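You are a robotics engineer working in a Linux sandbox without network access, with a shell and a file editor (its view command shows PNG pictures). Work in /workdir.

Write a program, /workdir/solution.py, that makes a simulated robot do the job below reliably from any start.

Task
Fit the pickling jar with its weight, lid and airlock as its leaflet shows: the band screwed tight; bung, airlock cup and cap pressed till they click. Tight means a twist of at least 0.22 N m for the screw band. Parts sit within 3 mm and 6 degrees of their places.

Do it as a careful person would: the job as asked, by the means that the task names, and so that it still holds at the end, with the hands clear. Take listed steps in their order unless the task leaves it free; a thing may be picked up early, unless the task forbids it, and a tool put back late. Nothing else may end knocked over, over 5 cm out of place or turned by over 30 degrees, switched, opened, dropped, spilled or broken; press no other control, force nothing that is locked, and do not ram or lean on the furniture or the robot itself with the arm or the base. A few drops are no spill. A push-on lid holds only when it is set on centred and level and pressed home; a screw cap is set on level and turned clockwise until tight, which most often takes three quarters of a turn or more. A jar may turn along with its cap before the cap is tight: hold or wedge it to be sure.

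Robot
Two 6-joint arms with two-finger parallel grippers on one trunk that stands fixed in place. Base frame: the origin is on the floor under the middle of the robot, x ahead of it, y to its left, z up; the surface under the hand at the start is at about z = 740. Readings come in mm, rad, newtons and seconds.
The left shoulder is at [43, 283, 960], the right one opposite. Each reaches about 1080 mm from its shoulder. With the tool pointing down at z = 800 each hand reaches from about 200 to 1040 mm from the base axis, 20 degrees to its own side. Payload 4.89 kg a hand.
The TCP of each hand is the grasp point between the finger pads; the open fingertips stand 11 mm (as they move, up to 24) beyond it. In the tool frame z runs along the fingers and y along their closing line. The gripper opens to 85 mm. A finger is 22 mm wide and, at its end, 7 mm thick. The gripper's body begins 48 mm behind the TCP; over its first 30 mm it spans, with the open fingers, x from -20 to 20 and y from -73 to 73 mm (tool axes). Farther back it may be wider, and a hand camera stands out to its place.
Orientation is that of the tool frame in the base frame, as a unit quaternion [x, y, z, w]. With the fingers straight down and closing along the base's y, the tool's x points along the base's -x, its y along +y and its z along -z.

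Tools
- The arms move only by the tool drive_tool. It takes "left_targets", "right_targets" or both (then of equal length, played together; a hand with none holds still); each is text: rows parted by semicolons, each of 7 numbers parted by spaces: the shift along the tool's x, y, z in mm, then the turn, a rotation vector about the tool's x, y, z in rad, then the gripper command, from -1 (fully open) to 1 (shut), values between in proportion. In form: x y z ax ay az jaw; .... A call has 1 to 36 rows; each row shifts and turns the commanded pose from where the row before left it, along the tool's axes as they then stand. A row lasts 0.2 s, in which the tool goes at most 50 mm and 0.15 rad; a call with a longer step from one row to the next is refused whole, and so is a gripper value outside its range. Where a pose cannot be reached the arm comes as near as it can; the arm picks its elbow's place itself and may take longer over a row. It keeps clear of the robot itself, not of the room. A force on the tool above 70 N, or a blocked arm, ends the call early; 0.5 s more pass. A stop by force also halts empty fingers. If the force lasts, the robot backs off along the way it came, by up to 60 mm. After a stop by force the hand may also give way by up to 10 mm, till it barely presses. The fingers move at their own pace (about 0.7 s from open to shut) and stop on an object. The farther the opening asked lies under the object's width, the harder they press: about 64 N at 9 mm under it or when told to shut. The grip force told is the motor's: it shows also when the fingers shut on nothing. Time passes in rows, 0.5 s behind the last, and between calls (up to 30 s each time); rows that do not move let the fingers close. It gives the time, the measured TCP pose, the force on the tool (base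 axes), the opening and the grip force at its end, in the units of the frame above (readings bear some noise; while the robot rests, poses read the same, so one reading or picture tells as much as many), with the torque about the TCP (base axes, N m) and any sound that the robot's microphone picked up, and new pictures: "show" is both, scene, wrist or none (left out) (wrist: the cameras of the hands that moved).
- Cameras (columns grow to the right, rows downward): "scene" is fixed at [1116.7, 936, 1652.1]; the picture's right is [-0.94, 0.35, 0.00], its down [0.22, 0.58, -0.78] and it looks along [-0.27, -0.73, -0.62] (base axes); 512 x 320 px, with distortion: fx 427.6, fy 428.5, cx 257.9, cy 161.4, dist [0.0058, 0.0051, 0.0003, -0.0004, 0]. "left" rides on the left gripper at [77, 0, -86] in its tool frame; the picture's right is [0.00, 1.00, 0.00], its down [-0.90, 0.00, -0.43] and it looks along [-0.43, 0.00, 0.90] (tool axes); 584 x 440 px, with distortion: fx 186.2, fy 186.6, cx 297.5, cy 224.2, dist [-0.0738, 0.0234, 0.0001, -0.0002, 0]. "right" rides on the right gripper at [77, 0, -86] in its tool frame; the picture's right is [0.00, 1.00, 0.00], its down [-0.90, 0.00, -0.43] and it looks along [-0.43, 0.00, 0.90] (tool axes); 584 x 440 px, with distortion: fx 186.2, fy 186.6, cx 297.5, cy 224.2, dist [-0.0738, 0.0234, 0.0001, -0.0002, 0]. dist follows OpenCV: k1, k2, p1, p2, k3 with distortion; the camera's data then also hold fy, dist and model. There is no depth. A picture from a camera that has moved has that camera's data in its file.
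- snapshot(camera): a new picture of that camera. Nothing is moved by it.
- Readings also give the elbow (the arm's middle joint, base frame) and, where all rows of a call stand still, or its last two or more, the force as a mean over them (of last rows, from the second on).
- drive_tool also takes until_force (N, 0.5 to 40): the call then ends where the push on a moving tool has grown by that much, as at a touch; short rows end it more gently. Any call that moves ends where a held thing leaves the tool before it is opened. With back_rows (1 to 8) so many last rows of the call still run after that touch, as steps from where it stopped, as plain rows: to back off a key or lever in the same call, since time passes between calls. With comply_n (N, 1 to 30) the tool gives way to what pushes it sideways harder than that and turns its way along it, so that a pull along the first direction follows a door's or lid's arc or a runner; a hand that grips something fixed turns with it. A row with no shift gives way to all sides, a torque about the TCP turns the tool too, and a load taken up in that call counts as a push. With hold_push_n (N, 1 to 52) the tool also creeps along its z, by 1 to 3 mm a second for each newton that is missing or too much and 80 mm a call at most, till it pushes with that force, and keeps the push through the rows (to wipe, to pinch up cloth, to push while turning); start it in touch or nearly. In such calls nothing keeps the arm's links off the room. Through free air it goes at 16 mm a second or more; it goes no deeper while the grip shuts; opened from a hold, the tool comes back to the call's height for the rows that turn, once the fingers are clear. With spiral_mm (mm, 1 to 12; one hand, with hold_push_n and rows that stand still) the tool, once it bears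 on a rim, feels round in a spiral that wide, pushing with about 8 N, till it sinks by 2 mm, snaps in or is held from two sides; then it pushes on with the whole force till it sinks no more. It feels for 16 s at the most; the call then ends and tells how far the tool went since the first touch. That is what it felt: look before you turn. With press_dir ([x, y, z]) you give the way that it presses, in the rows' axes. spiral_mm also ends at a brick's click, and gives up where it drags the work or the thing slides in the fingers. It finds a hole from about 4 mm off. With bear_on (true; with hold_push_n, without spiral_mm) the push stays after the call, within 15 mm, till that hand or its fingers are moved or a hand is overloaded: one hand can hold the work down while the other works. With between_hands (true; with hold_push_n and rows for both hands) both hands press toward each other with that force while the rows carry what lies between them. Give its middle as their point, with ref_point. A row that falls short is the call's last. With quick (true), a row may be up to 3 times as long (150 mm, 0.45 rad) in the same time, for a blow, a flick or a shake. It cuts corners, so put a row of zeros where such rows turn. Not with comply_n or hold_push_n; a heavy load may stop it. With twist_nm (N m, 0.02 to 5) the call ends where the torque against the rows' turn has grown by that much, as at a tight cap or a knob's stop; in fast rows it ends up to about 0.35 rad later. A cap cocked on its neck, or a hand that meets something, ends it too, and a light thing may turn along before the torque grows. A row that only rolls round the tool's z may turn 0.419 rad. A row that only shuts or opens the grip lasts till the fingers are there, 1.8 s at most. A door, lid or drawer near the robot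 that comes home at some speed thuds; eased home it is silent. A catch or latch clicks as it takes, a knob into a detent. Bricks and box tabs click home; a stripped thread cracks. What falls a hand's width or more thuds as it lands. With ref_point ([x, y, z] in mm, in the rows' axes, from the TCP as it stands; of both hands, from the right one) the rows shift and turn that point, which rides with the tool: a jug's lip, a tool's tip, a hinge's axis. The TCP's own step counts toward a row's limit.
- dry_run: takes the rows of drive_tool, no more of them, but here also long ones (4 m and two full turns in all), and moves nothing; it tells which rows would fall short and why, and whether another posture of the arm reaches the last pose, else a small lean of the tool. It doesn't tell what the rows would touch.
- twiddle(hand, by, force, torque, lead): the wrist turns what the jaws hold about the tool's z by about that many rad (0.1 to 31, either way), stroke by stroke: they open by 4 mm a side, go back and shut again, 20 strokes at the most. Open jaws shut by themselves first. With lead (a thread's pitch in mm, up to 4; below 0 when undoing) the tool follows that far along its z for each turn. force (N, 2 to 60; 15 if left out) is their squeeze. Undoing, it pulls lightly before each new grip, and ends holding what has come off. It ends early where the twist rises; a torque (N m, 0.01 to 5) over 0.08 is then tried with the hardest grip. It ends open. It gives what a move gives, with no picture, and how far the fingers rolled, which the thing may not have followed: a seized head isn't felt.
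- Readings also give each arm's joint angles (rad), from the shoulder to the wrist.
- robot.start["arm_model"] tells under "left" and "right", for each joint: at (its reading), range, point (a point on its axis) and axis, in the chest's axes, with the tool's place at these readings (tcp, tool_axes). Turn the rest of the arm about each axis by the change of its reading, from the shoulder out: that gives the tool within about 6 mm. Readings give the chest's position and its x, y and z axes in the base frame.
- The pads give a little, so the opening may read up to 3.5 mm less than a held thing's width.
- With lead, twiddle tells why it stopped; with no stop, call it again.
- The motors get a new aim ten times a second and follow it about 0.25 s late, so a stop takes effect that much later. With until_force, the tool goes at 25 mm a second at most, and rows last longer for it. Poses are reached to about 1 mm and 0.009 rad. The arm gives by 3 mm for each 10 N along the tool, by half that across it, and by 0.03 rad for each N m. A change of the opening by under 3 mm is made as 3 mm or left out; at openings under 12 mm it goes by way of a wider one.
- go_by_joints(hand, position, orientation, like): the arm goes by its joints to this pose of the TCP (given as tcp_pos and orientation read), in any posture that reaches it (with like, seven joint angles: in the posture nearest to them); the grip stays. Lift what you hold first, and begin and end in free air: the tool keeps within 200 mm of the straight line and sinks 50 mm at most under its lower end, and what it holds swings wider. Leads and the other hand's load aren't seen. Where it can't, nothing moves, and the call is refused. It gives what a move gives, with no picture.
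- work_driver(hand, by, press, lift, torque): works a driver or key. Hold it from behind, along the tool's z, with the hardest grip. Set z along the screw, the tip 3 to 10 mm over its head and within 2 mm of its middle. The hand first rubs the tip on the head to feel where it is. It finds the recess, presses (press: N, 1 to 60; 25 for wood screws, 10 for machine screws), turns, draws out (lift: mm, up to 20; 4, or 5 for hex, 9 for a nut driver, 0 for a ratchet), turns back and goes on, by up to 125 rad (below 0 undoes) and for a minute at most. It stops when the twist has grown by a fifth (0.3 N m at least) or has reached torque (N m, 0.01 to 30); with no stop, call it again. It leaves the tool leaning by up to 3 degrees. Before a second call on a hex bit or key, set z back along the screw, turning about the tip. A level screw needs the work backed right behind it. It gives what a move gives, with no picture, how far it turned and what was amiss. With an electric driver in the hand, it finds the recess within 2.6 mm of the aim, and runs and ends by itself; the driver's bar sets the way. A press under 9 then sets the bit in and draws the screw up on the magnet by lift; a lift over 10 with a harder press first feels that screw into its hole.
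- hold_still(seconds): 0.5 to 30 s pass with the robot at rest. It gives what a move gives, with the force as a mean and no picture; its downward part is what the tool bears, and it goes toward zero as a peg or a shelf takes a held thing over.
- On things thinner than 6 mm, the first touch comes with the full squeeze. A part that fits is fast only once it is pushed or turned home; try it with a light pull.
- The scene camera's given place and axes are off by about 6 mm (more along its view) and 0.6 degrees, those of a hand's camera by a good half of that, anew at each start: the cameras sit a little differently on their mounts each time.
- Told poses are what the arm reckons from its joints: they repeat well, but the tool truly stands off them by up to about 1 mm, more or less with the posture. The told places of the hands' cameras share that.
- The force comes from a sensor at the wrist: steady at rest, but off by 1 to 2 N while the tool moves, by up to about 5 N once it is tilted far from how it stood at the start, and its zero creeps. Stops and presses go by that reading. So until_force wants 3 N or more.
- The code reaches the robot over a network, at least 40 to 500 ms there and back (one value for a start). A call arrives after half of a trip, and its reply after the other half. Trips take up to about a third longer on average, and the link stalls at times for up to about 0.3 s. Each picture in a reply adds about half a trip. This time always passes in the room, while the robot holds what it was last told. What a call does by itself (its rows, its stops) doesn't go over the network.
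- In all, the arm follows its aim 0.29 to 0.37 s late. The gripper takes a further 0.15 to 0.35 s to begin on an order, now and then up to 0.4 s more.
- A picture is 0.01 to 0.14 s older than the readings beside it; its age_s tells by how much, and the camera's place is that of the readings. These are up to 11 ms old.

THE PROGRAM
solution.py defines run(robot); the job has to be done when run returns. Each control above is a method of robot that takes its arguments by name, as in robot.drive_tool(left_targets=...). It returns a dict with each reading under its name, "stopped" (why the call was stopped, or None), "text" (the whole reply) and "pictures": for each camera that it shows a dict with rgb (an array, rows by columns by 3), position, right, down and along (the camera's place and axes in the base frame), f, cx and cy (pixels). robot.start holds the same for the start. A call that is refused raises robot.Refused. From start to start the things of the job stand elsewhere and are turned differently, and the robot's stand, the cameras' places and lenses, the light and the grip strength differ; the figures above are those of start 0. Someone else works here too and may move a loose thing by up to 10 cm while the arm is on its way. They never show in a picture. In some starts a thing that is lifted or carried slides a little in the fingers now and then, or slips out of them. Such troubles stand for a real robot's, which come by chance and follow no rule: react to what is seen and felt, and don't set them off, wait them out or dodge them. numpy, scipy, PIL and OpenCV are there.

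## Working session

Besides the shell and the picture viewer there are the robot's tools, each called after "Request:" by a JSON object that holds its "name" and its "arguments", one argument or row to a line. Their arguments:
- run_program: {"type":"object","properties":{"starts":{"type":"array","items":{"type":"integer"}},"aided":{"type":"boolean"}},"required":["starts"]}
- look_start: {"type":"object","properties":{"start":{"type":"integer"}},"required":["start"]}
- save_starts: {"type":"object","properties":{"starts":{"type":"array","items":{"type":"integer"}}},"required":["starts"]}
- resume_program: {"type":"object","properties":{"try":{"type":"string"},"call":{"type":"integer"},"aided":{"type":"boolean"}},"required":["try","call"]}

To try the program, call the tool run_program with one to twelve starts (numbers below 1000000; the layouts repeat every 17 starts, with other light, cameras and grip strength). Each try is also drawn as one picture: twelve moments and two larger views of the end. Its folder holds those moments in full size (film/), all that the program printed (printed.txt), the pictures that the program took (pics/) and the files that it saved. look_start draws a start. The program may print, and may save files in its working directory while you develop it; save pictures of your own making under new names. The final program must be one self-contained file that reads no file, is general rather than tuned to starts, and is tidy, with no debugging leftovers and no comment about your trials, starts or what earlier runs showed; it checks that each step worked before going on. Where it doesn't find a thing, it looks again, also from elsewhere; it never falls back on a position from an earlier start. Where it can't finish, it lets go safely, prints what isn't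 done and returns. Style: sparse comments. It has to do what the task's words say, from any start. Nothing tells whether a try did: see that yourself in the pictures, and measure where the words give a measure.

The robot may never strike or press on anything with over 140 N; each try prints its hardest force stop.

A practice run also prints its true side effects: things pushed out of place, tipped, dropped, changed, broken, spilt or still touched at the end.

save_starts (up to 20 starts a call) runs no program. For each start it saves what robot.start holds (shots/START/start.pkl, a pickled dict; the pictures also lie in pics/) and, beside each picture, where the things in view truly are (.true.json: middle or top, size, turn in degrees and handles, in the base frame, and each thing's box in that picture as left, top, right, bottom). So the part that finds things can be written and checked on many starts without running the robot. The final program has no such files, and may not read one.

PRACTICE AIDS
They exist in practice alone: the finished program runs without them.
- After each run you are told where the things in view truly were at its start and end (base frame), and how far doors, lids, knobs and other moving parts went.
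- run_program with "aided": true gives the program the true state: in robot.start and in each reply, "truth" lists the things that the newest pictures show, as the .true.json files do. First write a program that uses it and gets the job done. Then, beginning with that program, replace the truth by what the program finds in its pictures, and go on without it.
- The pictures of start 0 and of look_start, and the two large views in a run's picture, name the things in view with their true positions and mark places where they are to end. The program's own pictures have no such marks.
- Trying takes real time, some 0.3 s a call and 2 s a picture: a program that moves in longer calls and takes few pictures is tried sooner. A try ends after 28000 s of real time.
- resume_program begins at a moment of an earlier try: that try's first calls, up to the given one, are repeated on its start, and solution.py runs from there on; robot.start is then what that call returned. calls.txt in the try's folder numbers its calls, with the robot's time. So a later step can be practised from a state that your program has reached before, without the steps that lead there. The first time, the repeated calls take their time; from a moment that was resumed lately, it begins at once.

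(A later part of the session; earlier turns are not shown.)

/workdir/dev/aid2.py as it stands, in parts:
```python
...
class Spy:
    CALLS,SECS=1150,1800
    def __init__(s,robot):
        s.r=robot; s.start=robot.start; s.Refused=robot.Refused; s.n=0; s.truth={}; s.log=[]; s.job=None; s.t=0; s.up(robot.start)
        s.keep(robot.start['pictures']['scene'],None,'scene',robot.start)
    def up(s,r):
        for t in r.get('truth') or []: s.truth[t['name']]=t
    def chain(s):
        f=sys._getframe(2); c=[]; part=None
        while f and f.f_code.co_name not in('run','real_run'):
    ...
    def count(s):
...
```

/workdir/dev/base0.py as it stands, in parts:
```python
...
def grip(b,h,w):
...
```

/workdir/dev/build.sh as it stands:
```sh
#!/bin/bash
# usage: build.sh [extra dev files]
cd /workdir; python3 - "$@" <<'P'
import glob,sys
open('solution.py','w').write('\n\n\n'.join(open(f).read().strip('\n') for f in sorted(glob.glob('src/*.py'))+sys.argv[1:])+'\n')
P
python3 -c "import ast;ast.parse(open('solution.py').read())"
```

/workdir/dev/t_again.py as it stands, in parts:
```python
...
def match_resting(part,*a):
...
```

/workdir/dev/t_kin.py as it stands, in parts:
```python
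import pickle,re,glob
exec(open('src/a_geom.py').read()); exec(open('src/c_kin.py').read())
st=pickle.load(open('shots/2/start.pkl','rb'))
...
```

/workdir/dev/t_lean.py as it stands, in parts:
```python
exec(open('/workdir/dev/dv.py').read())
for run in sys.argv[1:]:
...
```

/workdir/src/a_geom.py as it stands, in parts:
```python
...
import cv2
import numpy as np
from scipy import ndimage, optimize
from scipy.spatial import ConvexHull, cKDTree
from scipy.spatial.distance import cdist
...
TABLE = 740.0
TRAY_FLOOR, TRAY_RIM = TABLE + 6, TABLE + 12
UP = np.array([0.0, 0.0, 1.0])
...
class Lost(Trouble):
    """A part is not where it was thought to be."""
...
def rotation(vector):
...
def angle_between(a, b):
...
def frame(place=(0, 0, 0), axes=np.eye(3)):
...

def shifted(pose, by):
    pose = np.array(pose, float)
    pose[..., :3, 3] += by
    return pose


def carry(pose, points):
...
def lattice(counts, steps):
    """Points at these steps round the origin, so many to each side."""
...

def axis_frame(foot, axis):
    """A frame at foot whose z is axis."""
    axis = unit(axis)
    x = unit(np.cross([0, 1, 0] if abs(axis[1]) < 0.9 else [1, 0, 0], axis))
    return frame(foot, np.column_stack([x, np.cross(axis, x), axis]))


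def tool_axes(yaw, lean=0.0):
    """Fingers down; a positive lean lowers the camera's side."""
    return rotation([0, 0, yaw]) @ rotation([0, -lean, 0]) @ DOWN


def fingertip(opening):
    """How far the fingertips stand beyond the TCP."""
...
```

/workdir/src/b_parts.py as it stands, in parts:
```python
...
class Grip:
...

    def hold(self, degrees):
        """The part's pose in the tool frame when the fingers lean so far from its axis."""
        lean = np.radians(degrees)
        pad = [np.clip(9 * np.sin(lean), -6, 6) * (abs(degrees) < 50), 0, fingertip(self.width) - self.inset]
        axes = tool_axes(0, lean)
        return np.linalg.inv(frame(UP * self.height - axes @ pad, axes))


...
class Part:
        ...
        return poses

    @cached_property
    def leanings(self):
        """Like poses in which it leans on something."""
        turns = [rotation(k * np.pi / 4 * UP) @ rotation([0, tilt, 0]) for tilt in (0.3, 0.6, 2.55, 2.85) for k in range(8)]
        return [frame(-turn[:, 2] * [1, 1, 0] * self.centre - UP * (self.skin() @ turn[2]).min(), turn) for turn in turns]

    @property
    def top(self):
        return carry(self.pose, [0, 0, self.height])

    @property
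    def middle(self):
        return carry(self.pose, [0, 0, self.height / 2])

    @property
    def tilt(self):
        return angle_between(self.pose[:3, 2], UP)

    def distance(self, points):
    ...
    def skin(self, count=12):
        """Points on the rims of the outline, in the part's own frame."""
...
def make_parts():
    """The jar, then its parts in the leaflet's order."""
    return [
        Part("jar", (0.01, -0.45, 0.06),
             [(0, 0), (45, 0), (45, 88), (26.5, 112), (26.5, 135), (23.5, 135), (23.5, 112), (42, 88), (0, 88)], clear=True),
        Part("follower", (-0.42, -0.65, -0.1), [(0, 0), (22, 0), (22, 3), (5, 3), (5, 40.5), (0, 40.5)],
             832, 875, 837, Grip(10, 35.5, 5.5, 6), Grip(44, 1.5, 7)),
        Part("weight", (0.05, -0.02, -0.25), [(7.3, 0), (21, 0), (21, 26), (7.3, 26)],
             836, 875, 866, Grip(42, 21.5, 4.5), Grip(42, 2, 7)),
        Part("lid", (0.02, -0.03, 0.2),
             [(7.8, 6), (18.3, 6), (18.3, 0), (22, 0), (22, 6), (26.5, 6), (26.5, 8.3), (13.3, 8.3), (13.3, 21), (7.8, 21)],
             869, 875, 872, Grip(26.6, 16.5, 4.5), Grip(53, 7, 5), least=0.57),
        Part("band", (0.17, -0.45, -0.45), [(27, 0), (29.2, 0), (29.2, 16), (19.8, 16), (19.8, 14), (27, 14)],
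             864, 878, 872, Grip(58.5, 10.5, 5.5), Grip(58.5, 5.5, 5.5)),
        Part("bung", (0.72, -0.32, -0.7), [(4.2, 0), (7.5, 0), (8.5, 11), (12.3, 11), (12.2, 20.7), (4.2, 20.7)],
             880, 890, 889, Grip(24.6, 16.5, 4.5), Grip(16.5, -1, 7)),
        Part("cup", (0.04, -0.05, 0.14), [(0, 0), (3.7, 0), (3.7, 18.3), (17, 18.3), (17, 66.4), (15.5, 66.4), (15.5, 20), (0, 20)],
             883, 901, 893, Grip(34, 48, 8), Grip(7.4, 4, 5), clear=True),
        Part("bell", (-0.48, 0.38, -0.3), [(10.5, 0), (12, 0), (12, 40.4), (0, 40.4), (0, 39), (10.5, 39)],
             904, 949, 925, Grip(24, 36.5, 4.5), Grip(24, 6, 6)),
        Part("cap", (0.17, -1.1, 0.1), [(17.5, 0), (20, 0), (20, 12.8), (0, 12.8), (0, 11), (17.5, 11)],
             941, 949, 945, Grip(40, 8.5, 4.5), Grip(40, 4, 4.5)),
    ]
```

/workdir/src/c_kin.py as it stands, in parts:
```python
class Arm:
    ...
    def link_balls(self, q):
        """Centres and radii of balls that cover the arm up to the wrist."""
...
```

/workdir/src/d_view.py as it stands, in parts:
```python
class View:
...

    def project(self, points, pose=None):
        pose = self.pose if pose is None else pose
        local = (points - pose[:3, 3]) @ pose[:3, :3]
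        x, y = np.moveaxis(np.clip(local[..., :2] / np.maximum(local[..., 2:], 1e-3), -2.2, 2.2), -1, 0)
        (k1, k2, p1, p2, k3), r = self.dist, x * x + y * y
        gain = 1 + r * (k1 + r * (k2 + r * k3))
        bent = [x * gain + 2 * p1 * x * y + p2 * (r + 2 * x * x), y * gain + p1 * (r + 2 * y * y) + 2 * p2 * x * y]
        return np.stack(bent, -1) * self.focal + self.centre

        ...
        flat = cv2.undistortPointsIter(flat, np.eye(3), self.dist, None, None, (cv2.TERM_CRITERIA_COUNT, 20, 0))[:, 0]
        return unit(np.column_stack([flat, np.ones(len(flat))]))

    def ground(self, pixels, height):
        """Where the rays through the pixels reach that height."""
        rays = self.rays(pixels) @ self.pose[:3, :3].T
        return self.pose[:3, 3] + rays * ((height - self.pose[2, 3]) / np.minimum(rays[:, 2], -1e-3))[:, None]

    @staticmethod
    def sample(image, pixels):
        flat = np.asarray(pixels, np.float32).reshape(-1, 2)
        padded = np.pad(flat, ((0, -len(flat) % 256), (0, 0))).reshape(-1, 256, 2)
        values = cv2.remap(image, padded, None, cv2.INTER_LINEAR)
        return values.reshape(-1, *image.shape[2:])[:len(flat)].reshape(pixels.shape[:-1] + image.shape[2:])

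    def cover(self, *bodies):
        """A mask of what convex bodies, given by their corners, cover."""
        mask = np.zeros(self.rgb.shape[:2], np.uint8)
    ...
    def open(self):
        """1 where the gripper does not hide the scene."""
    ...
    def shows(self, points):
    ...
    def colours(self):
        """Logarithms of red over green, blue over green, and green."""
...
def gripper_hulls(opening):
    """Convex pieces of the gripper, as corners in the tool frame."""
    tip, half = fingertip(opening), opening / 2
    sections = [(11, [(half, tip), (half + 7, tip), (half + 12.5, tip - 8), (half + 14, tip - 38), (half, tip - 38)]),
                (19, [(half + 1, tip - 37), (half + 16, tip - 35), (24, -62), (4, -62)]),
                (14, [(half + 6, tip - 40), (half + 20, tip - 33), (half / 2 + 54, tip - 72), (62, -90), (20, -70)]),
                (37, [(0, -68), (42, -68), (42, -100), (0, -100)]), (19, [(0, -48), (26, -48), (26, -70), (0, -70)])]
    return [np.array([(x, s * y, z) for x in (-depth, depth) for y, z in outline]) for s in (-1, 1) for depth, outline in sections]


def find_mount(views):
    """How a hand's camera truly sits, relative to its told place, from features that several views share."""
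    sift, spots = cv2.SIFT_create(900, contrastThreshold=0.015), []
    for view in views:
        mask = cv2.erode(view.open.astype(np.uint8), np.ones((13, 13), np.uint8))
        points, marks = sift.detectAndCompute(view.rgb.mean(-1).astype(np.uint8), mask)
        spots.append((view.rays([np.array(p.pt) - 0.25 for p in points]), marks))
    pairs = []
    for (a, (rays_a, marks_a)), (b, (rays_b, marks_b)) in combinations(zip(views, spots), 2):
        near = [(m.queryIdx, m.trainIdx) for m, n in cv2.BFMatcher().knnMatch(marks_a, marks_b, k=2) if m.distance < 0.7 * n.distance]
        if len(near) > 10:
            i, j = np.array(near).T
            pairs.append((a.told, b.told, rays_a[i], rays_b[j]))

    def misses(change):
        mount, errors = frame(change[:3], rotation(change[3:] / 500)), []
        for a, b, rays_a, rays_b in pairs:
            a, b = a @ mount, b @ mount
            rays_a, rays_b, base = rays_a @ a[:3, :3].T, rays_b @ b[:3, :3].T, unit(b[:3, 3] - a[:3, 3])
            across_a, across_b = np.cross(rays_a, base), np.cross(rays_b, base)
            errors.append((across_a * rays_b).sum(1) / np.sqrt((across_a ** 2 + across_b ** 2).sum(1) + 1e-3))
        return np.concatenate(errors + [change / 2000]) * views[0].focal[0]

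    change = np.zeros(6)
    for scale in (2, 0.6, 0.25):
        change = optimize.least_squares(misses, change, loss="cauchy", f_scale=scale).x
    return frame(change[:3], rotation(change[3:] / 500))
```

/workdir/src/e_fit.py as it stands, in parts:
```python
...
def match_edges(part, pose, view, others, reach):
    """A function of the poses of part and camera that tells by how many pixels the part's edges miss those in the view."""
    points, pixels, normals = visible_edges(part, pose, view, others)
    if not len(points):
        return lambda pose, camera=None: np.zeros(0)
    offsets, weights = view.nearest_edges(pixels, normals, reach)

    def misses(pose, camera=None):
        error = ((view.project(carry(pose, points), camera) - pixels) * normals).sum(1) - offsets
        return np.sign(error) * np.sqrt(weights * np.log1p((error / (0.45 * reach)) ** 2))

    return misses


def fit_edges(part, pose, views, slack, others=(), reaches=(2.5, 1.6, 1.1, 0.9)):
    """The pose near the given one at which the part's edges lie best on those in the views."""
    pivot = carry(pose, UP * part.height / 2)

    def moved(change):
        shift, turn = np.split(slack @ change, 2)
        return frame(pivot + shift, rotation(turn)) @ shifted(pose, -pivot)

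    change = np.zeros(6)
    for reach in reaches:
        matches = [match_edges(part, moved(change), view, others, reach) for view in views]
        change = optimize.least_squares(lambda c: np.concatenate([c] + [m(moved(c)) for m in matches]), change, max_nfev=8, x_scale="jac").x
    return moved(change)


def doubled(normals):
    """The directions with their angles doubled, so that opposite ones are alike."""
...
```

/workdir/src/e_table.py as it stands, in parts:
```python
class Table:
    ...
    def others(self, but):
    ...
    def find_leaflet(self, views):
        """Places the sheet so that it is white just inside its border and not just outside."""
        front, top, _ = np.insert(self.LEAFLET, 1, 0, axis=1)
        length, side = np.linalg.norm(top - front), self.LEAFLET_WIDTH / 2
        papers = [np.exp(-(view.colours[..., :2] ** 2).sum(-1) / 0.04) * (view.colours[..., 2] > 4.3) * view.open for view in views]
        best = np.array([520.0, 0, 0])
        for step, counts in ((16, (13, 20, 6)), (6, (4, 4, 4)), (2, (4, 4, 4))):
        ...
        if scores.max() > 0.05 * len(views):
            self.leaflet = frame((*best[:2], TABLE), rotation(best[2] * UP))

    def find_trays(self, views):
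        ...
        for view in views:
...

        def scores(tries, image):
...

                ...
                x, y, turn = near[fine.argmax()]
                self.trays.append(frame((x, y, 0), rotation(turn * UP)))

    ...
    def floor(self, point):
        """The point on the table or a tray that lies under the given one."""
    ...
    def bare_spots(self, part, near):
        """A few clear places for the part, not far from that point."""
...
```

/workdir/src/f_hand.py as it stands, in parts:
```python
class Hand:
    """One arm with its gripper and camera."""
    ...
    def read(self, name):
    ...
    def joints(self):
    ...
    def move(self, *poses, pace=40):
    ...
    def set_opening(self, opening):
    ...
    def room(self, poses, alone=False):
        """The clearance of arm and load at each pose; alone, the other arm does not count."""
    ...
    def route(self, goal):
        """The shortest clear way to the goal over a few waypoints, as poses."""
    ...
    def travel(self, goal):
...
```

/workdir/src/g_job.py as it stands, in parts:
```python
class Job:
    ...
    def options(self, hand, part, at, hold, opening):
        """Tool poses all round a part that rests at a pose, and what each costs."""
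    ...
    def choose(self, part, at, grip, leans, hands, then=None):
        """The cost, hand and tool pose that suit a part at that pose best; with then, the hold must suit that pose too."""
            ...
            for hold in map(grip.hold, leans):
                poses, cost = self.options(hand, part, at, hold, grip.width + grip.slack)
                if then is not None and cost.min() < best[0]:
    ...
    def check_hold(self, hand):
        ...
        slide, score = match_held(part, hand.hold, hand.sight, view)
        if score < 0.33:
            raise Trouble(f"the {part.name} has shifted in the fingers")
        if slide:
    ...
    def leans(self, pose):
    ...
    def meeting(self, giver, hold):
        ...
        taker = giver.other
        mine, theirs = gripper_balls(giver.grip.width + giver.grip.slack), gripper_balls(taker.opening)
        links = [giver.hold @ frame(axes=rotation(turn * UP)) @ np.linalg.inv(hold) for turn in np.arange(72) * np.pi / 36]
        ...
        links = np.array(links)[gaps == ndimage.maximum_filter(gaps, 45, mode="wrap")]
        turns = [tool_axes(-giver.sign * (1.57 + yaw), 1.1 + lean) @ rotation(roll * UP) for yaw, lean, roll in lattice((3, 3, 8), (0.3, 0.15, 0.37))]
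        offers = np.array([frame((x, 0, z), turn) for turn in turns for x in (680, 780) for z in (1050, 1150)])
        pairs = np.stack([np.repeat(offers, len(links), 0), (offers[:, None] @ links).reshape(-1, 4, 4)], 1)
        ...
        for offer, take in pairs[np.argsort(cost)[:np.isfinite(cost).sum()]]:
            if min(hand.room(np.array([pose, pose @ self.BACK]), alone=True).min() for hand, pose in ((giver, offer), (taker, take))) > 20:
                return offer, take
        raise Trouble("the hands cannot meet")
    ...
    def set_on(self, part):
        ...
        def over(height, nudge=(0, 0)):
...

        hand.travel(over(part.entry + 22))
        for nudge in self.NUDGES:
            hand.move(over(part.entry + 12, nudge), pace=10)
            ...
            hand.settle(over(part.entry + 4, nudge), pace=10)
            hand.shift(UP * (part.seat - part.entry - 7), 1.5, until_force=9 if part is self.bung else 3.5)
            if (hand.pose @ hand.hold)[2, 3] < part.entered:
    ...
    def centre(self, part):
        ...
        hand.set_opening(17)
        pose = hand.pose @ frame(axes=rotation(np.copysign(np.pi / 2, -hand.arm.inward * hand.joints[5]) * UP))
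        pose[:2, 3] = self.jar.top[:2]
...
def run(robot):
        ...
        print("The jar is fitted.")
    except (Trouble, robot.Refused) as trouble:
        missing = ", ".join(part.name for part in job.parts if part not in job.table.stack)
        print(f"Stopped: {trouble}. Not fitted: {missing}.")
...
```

```bash
cd /workdir; cp -r src /tmp/src_019; awk 'length>120 && length<=130{print FILENAME":"FNR":"$0}' src/*.py | sed 's/^src\///'
```

```text
b_parts.py:42:        solid = np.zeros((int(4 * (self.height + 2 * self.BORDER)) + 1, int(4 * (self.radius + self.BORDER)) + 1), np.uint8)
b_parts.py:61:                poses += [frame(axes=rotation(turn * UP)) @ lying for turn in np.arange(24 if out > 0.01 else 1) * np.pi / 12]
b_parts.py:67:        turns = [rotation(k * np.pi / 4 * UP) @ rotation([0, tilt, 0]) for tilt in (0.3, 0.6, 2.55, 2.85) for k in range(8)]
b_parts.py:68:        return [frame(-turn[:, 2] * [1, 1, 0] * self.centre - UP * (self.skin() @ turn[2]).min(), turn) for turn in turns]
b_parts.py:106:             [(0, 0), (45, 0), (45, 88), (26.5, 112), (26.5, 135), (23.5, 135), (23.5, 112), (42, 88), (0, 88)], clear=True),
b_parts.py:112:             [(7.8, 6), (18.3, 6), (18.3, 0), (22, 0), (22, 6), (26.5, 6), (26.5, 8.3), (13.3, 8.3), (13.3, 21), (7.8, 21)],
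d_view.py:62:        return np.log(cv2.GaussianBlur(self.rgb, (0, 0), 0.8) + 8) @ np.array([[1, 0, 0], [-1, -1, 1], [0, 1, 0]], np.float32)
e_fit.py:25:            seen &= other.distance(carry(np.linalg.inv(other.pose) @ pose, 2 * sight - points[:, None] - 0.5)).min(1) > -0.3
e_fit.py:35:    """A function of the poses of part and camera that tells by how many pixels the part's edges miss those in the view."""
e_fit.py:75:            total += (view.sample(view.grain, view.project(carry(pose, points) + shifts[:, None])) * doubled(normals)).sum((1, 2))
e_table.py:8:    GRID = np.stack(np.meshgrid(np.arange(450, 1200, STEP), np.arange(-690, 691, STEP), [0.0], indexing="ij"), -1)[:, :, 0]
e_table.py:32:            distance = np.minimum(distance, np.hypot(np.maximum(abs(past + 2) - 2, 0), np.maximum(points[..., 2] - TRAY_RIM, 0)))
e_table.py:53:                points = np.array(points + [(x, s * (side - margin), 0) for s in (-1, 1) for x in np.linspace(-70, 80, 12)])
e_table.py:55:                scores += sign * sum(view.sample(paper, view.project(points)).mean(1) for view, paper in zip(views, papers))
e_table.py:78:        merits = np.concatenate([scores(some, cv2.GaussianBlur(grain, (0, 0), 1)) for some in np.array_split(tries, 20)])
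e_table.py:145:                near = sorted(views, key=lambda v: np.linalg.norm(v.pose[:3, 3] - spot) - 500 * v.shows(around).mean())[:4]
e_table.py:147:                score -= 0.08 * sum(np.linalg.norm(carry(pose, UP * part.height / 2) - place) < 15 for place in unlikely)
e_table.py:154:        unlikely = {part: self.sought_in_vain[part] + [other.middle for other in self.others(part)] for part in self.parts}
e_table.py:166:        """Notes a part's pose; what is fitted moves with the jar, and what nearly rests on the table or a tray does so."""
e_table.py:172:        rest = min(part.rests, key=lambda rest: abs(rest[2, 2] - pose[2, 2]) + 0.01 * angle_between(rest[:3, 2], pose[:3, 2]))
e_table.py:190:                score, pose = match_resting(part, [frame(centre - UP * part.centre)], views, lattice((5, 5, 4), 2), others)
f_hand.py:63:            rows += [(*(shift / count @ here[:3, :3] @ rotation(turn * i / count)), *(turn / count)) for i in range(count)]
f_hand.py:111:        distance = np.minimum(self.job.table.distance(centres, self.load or self.other.load), centres[..., 2] - TABLE - 15)
f_hand.py:129:        return cKDTree(np.vstack([self.arm.link_balls(self.joints)[0], body])).query(points, distance_upper_bound=200)[0] - 85
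g_job.py:95:        poses = at @ np.array([frame(axes=rotation(UP * turn)) for turn in np.arange(36) * np.pi / 18]) @ np.linalg.inv(hold)
g_job.py:109:        """The cost, hand and tool pose that suit a part at that pose best; with then, the hold must suit that pose too."""
g_job.py:142:                self.table.bumps += [carry(pose, (0, s * (hand.opening / 2 + 4), fingertip(hand.opening) - 2)) for s in (-1, 1)]
g_job.py:183:        poses, costs = zip(*[self.options(hand, hand.load, goal, hand.hold, hand.grip.width + hand.grip.slack) for goal in goals])
g_job.py:197:        links = [giver.hold @ frame(axes=rotation(turn * UP)) @ np.linalg.inv(hold) for turn in np.arange(72) * np.pi / 36]
g_job.py:198:        gaps = np.array([(cdist(mine[:, :3], carry(link, theirs[:, :3])) - mine[:, 3:] - theirs[:, 3]).min() for link in links])
g_job.py:248:            return there if np.isinf(there) else there + self.choose(part, goal, part.grip, self.leans(goal), self.hands, seat)[0]
g_job.py:250:        goals = [shifted(rest, spot) for spot in self.table.bare_spots(part, (part.middle + self.jar.top) / 2) for rest in rests]
g_job.py:300:        """Shuts the fingers on the stem crosswise, then circles it, so that the jar's neck nudges the weight to the middle."""
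g_job.py:307:        hand.move(*[shifted(pose, (2.8 * np.cos(a), 2.8 * np.sin(a), 1.5)) for a in np.arange(14) * np.pi / 6], pace=1.6)
```

```bash
cd /workdir; export OMP_NUM_THREADS=1 OPENBLAS_NUM_THREADS=1
sed -i 's/np\.linalg\.norm(/norm(/g; s/np\.linalg\.inv(/inv(/g' src/*.py
python3 - <<'E'
import glob
S={f:open(f).read() for f in glob.glob('src/*.py')}
def rep(a,b):
    fs=[f for f in S if a in S[f]]
    assert len(fs)==1 and S[fs[0]].count(a)==1,(a,fs)
    S[fs[0]]=S[fs[0]].replace(a,b)
rep("import numpy as np\n","import numpy as np\nfrom numpy.linalg import inv, norm\n")
rep('''def shifted(pose, by):''','''def turned(angle, place=(0, 0, 0)):
    """A frame turned about z."""
    return frame(place, rotation(angle * UP))


def shifted(pose, by):''')
a=S['src/a_geom.py']; i=a.index('def axis_frame'); j=a.index('def tool_axes'); AX=a[i:j]; S['src/a_geom.py']=a[:i]+a[j:]
assert not any('axis_frame' in s for s in S.values())
d=open('dev/dv.py').read()
if 'def axis_frame' not in d: open('dev/dv.py','w').write(d+'\n'+AX)
rep('''        solid = np.zeros((int(4 * (self.height + 2 * self.BORDER)) + 1, int(4 * (self.radius + self.BORDER)) + 1), np.uint8)
''','''        size = np.array([self.height + 2 * self.BORDER, self.radius + self.BORDER])
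        solid = np.zeros((4 * size).astype(int) + 1, np.uint8)
''')
rep("[frame(axes=rotation(turn * UP)) @ lying for turn in np.arange(24 if out > 0.01 else 1) * np.pi / 12]","[turned(k * np.pi / 12) @ lying for k in range(24 if out > 0.01 else 1)]")
rep('''        """Like poses in which it leans on something."""
        turns = [rotation(k * np.pi / 4 * UP) @ rotation([0, tilt, 0]) for tilt in (0.3, 0.6, 2.55, 2.85) for k in range(8)]
        return [frame(-turn[:, 2] * [1, 1, 0] * self.centre - UP * (self.skin() @ turn[2]).min(), turn) for turn in turns]
''','''        """Poses in which it may lean on something with its centre over the origin."""
        tilts = [rotation([0, tilt, 0]) for tilt in (0.3, 0.6, 2.55, 2.85)]
        poses = [frame((-axes[0, 2] * self.centre, 0, -(self.skin() @ axes[2]).min()), axes) for axes in tilts]
        return [turned(k * np.pi / 4) @ pose for pose in poses for k in range(8)]
''')
rep('''(23.5, 112), (42, 88), (0, 88)], clear=True),''','''(23.5, 112), (42, 88), (0, 88)],
             clear=True),''')
rep('''(26.5, 6), (26.5, 8.3), (13.3, 8.3), (13.3, 21), (7.8, 21)],''','''(26.5, 6), (26.5, 8.3),
              (13.3, 8.3), (13.3, 21), (7.8, 21)],''')
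rep('''(0.04, -0.05, 0.14), [(0, 0)''','''(0.04, -0.05, 0.14),
             [(0, 0)''')
rep('''        return np.log(cv2.GaussianBlur(self.rgb, (0, 0), 0.8) + 8) @ np.array([[1, 0, 0], [-1, -1, 1], [0, 1, 0]], np.float32)
''','''        mix = np.array([[1, -1, 0], [0, -1, 1], [0, 1, 0]], np.float32)
        return np.log(cv2.GaussianBlur(self.rgb, (0, 0), 0.8) + 8) @ mix.T
''')
rep('''for y, z in outline]) for s in (-1, 1) for depth''','''for y, z in outline])
            for s in (-1, 1) for depth''')
rep('''        near = [(m.queryIdx, m.trainIdx) for m, n in cv2.BFMatcher().knnMatch(marks_a, marks_b, k=2) if m.distance < 0.7 * n.distance]
''','''        matches = cv2.BFMatcher().knnMatch(marks_a, marks_b, k=2)
        near = [(m.queryIdx, m.trainIdx) for m, n in matches if m.distance < 0.7 * n.distance]
''')
rep('''"""A function of the poses of part and camera that tells by how many pixels the part's edges miss those in the view."""''','''"""A function of the part's pose that tells how far its edges miss those in the view."""''')
rep("return lambda pose, camera=None: np.zeros(0)","return lambda pose: np.zeros(0)")
rep("    def misses(pose, camera=None):","    def misses(pose):")
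rep("view.project(carry(pose, points), camera) - pixels","view.project(carry(pose, points)) - pixels")
rep('''    def project(self, points, pose=None):
        pose = self.pose if pose is None else pose
        local = (points - pose[:3, 3]) @ pose[:3, :3]
''','''    def project(self, points):
        local = (points - self.pose[:3, 3]) @ self.pose[:3, :3]
''')
a=S['src/d_view.py']; i=a.index('    def ground'); j=a.index('    @staticmethod\n    def sample'); S['src/d_view.py']=a[:i]+a[j:]
assert not any('ground(' in s for s in S.values())
rep('''        change = optimize.least_squares(lambda c: np.concatenate([c] + [m(moved(c)) for m in matches]), change, max_nfev=8, x_scale="jac").x
''','''        change = optimize.least_squares(lambda c: np.concatenate([c] + [misses(moved(c)) for misses in matches]),
                                        change, max_nfev=8, x_scale="jac").x
''')
rep('''            total += (view.sample(view.grain, view.project(carry(pose, points) + shifts[:, None])) * doubled(normals)).sum((1, 2))
''','''            grain = view.sample(view.grain, view.project(carry(pose, points) + shifts[:, None]))
            total += (grain * doubled(normals)).sum((1, 2))
''')
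rep('''np.stack(np.meshgrid(np.arange(450, 1200, STEP), np.arange(-690, 691, STEP), [0.0], indexing="ij"), -1)[:, :, 0]''','''np.stack([*np.mgrid[450:1200:STEP, -690:691:STEP], np.zeros((250, 461))], -1)''')
rep('''    GRID = np.stack([*np.mgrid[450:1200:STEP, -690:691:STEP], np.zeros((250, 461))], -1)''','''    GRID = np.moveaxis(np.mgrid[450.0:1200:STEP, -690:691:STEP, :1], 0, -1)[:, :, 0]''')
rep('''            distance = np.minimum(distance, np.hypot(np.maximum(abs(past + 2) - 2, 0), np.maximum(points[..., 2] - TRAY_RIM, 0)))
''','''            beside, above = np.maximum(abs(past + 2) - 2, 0), np.maximum(points[..., 2] - TRAY_RIM, 0)
            distance = np.minimum(distance, np.hypot(beside, above))
''')
rep('''(view.colours[..., 2] > 4.3) * view.open for view in views]''','''(view.colours[..., 2] > 4.3) * view.open
                  for view in views]''')
rep('''                points = np.array(points + [(x, s * (side - margin), 0) for s in (-1, 1) for x in np.linspace(-70, 80, 12)])
                points = points @ turns''','''                points += [(x, s * (side - margin), 0) for s in (-1, 1) for x in np.linspace(-70, 80, 12)]
                points = np.array(points) @ turns''')
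rep('''                scores += sign * sum(view.sample(paper, view.project(points)).mean(1) for view, paper in zip(views, papers))
''','''                for view, paper in zip(views, papers):
                    scores += sign * view.sample(paper, view.project(points)).mean(1)
''')
rep("frame((*best[:2], TABLE), rotation(best[2] * UP))","turned(best[2], (*best[:2], TABLE))")
rep('''        merits = np.concatenate([scores(some, cv2.GaussianBlur(grain, (0, 0), 1)) for some in np.array_split(tries, 20)])
''','''        blurred = cv2.GaussianBlur(grain, (0, 0), 1)
        merits = np.concatenate([scores(some, blurred) for some in np.array_split(tries, 20)])
''')
rep("frame((x, y, 0), rotation(turn * UP))","turned(turn, (x, y, 0))")
rep('''        ranges = np.array([np.where(view.shows(points), norm(points - view.pose[:3, 3], axis=-1), np.inf) for view in views])
''','''        ranges = np.array([norm(points - view.pose[:3, 3], axis=-1) for view in views])
        ranges[~np.array([view.shows(points) for view in views])] = np.inf
''')
rep('''        unlikely = {part: self.sought_in_vain[part] + [other.middle for other in self.others(part)] for part in self.parts}
''','''        unlikely = {part: places + [other.middle for other in self.others(part)]
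                    for part, places in self.sought_in_vain.items()}
''')
rep('''"""Notes a part's pose; what is fitted moves with the jar, and what nearly rests on the table or a tray does so."""''','''"""Notes a part's pose; what is fitted moves with the jar, and what nearly rests on the floor does so."""''')
rep('''        rest = min(part.rests, key=lambda rest: abs(rest[2, 2] - pose[2, 2]) + 0.01 * angle_between(rest[:3, 2], pose[:3, 2]))
        heading = np.arctan2(*pose[1::-1, 2]) - np.arctan2(*rest[1::-1, 2])
        rest = frame(self.floor(centre), rotation(heading * UP)) @ rest
''','''        rest = min(part.rests, key=lambda rest: abs(rest[2, 2] - pose[2, 2]))
        rest = turned(np.arctan2(*pose[1::-1, 2]) - np.arctan2(*rest[1::-1, 2]), self.floor(centre)) @ rest
''')
rep('''                score, pose = match_resting(part, [frame(centre - UP * part.centre)], views, lattice((5, 5, 4), 2), others)
''','''                upright = frame(centre - UP * part.centre)
                score, pose = match_resting(part, [upright], views, lattice((5, 5, 4), 2), others)
''')
rep('''            rows += [(*(shift / count @ here[:3, :3] @ rotation(turn * i / count)), *(turn / count)) for i in range(count)]
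''','''            shift, turn = shift @ here[:3, :3] / count, turn / count
            rows += [(*(shift @ rotation(turn * i)), *turn) for i in range(count)]
''')
rep('''        distance = np.minimum(self.job.table.distance(centres, self.load or self.other.load), centres[..., 2] - TABLE - 15)
''','''        distance = self.job.table.distance(centres, self.load or self.other.load)
        distance = np.minimum(distance, centres[..., 2] - TABLE - 15)
''')
rep('''        return cKDTree(np.vstack([self.arm.link_balls(self.joints)[0], body])).query(points, distance_upper_bound=200)[0] - 85
''','''        centres = np.vstack([self.arm.link_balls(self.joints)[0], body])
        return cKDTree(centres).query(points, distance_upper_bound=200)[0] - 85
''')
rep("np.array([frame(axes=rotation(UP * turn)) for turn in np.arange(36) * np.pi / 18])","np.array([turned(k * np.pi / 18) for k in range(36)])")
rep('''"""The cost, hand and tool pose that suit a part at that pose best; with then, the hold must suit that pose too."""''','''"""The best cost, hand and tool pose for a part at that pose; the hold must also suit the pose then."""''')
rep('''                self.table.bumps += [carry(pose, (0, s * (hand.opening / 2 + 4), fingertip(hand.opening) - 2)) for s in (-1, 1)]
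''','''                tips = [(0, s * (hand.opening / 2 + 4), fingertip(hand.opening) - 2) for s in (-1, 1)]
                self.table.bumps.extend(carry(pose, tips))
''')
rep('''        poses, costs = zip(*[self.options(hand, hand.load, goal, hand.hold, hand.grip.width + hand.grip.slack) for goal in goals])
''','''        poses, costs = zip(*[self.options(hand, hand.load, goal, hand.hold, hand.grip.opening) for goal in goals])
''')
rep('''    def hold(self, degrees):''','''    @property
    def opening(self):
        return self.width + self.slack

    def hold(self, degrees):''')
for f in S: S[f]=S[f].replace('giver.grip.width + giver.grip.slack','giver.grip.opening').replace(', grip.width + grip.slack',', grip.opening')
rep("[giver.hold @ frame(axes=rotation(turn * UP)) @ inv(hold) for turn in np.arange(72) * np.pi / 36]","[giver.hold @ turned(k * np.pi / 36) @ inv(hold) for k in range(72)]")
rep('''        gaps = np.array([(cdist(mine[:, :3], carry(link, theirs[:, :3])) - mine[:, 3:] - theirs[:, 3]).min() for link in links])
''','''        radii = mine[:, 3:] + theirs[:, 3]
        gaps = np.array([(cdist(mine[:, :3], carry(link, theirs[:, :3])) - radii).min() for link in links])
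''')
rep('''@ rotation(roll * UP) for yaw, lean, roll''','''@ rotation(roll * UP)
                 for yaw, lean, roll''')
rep('''            if min(hand.room(np.array([pose, pose @ self.BACK]), alone=True).min() for hand, pose in ((giver, offer), (taker, take))) > 20:
''','''            if all(hand.room(np.array([pose, pose @ self.BACK]), alone=True).min() > 20
                   for hand, pose in ((giver, offer), (taker, take))):
''')
rep('''            return there if np.isinf(there) else there + self.choose(part, goal, part.grip, self.leans(goal), self.hands, seat)[0]

        goals = [shifted(rest, spot) for spot in self.table.bare_spots(part, (part.middle + self.jar.top) / 2) for rest in rests]
        goal = min(goals, key=cost)
''','''            if np.isinf(there):
                return there
            return there + self.choose(part, goal, part.grip, self.leans(goal), self.hands, seat)[0]

        spots = self.table.bare_spots(part, (part.middle + self.jar.top) / 2)
        goal = min((shifted(rest, spot) for spot in spots for rest in rests), key=cost)
''')
rep('''"""Shuts the fingers on the stem crosswise, then circles it, so that the jar's neck nudges the weight to the middle."""''','''"""Grips the follower's stem crosswise and circles it, so that the neck nudges the weight to the middle."""''')
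rep('''        hand.move(*[shifted(pose, (2.8 * np.cos(a), 2.8 * np.sin(a), 1.5)) for a in np.arange(14) * np.pi / 6], pace=1.6)
''','''        hand.move(*[shifted(pose, rotation(k * np.pi / 6 * UP) @ (2.8, 0, 1.5)) for k in range(14)], pace=1.6)
''')
rep("hand.pose @ frame(axes=rotation(np.copysign(np.pi / 2, -hand.arm.inward * hand.joints[5]) * UP))","hand.pose @ turned(np.copysign(np.pi / 2, -hand.arm.inward * hand.joints[5]))")
# behaviour
rep('''        if score < 0.33:
''','''        if part.clear and score < 0.42:
            return 0  # it hardly shows against some backgrounds, so touch has to tell
        if score < 0.33:
''')
rep("until_force=9 if part is self.bung else 3.5","until_force=8.5 if rubs else 3.5")
rep('''        hand.travel(over(part.entry + 22))
''','''        rubs = part in (self.bung, self.cup)
        hand.travel(over(part.entry + 22))
''')
rep('''    except (Trouble, robot.Refused) as trouble:
        missing''','''    except Exception as trouble:
        missing''')
for f in S: open(f,'w').write(S[f])
E
awk 'length>120{print FILENAME":"FNR":"$0}' src/*.py; grep -n "frame(axes=" src/*.py
python3 - <<'E'
import glob,numpy as np
A={};B={}
exec('\n\n'.join(open(f).read() for f in sorted(glob.glob('/tmp/src_019/*.py'))),A); exec('\n\n'.join(open(f).read() for f in sorted(glob.glob('/workdir/src/*.py'))),B)
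print(A['Table'].GRID.shape,B['Table'].GRID.shape,abs(A['Table'].GRID-B['Table'].GRID).max(),B['Table'].GRID.dtype)
for p,q in zip(A['make_parts'](),B['make_parts']()):
    print(p.name,abs(np.array(p.rests)-np.array(q.rests)).max().round(6),abs(np.array(p.leanings)-np.array(q.leanings)).max().round(3),abs(p.field-q.field).max(),end=' | ')
E
```

```text
(250, 461, 3) (250, 461, 3) 0.0 float64
jar 0.0 0.0 0.0 | follower 0.0 0.0 0.0 | weight 0.0 0.0 0.0 | lid 0.0 0.0 0.0 | band 0.0 0.0 0.0 | bung 0.0 0.0 0.0 | cup 0.0 0.0 0.0 | bell 0.0 0.0 0.0 | cap 0.0 0.0 0.0 | 
```

```bash
cd /workdir; export OMP_NUM_THREADS=1 OPENBLAS_NUM_THREADS=1
cat > dev/drop.py <<'E'
_travel=Hand.travel
def _drop_travel(hand,goal):
    job=hand.job
    if not hasattr(job,'drops'):
        job.rng=rng=np.random.default_rng(int(abs(np.sum(job.robot.start['left_tcp_pos'])*10+np.sum(job.robot.start['right_tcp_pos'])*1000)))
        job.drops={n:int(rng.choice([0,1,2],p=[.7,.1,.2])) for n in rng.choice([p.name for p in job.parts],2,replace=False)}
        print('DROPS',job.drops)
    part=hand.load
    if part and part.name in job.drops:
        job.drops[part.name]-=1
        if job.drops[part.name]<0:
            del job.drops[part.name]; way=hand.route(goal); hand.move(*way[:1+int(job.rng.uniform()*len(way))],pace=48)
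            hand.load,part.pose,w=None,hand.pose@hand.hold,hand.opening
            print('DROP',part.name,part.middle); hand.set_opening(w+20); hand.set_opening(w)
            raise Lost(f'the {part.name} left the fingers')
    _travel(hand,goal)
Hand.travel=_drop_travel
E
python3 dev/fake.py q 0 2 9 15; python3 dev/t_again.py 017_start306 2>&1 | tail -3 | cut -c1-250; sed -i 's/CALLS,SECS=1150,1800/CALLS,SECS=1250,2300/' dev/aid2.py; dev/build.sh dev/drop.py dev/aid2.py
```

```text
0 rows 2186 calls 287 cpu 6 leaflet 99 20 picks 8 jar240 bung240 ['no airlock tray']
2 rows 1685 calls 296 cpu 13 leaflet 99 20 picks 9 bung240 []
9 rows 2042 calls 301 cpu 11 leaflet 76 20 picks 9 jar240 jar240 cup240 bung240 bung240 cup240 bell240 []
15 rows 1758 calls 298 cpu 16 leaflet 99 20 picks 9 cup240 []
306 t571 |follower(116) 71/0 err 1 t114 |lid(180) 93/42 err 1 t180 |band(180) 78/0 err 1 t180 |bung(90) 56/0 err 1 t91 |cup(90) 52/22 err 1 t90 |bell(90) 75/0 err 1 t90 |cap(180) 86/0 err 1 t180
```

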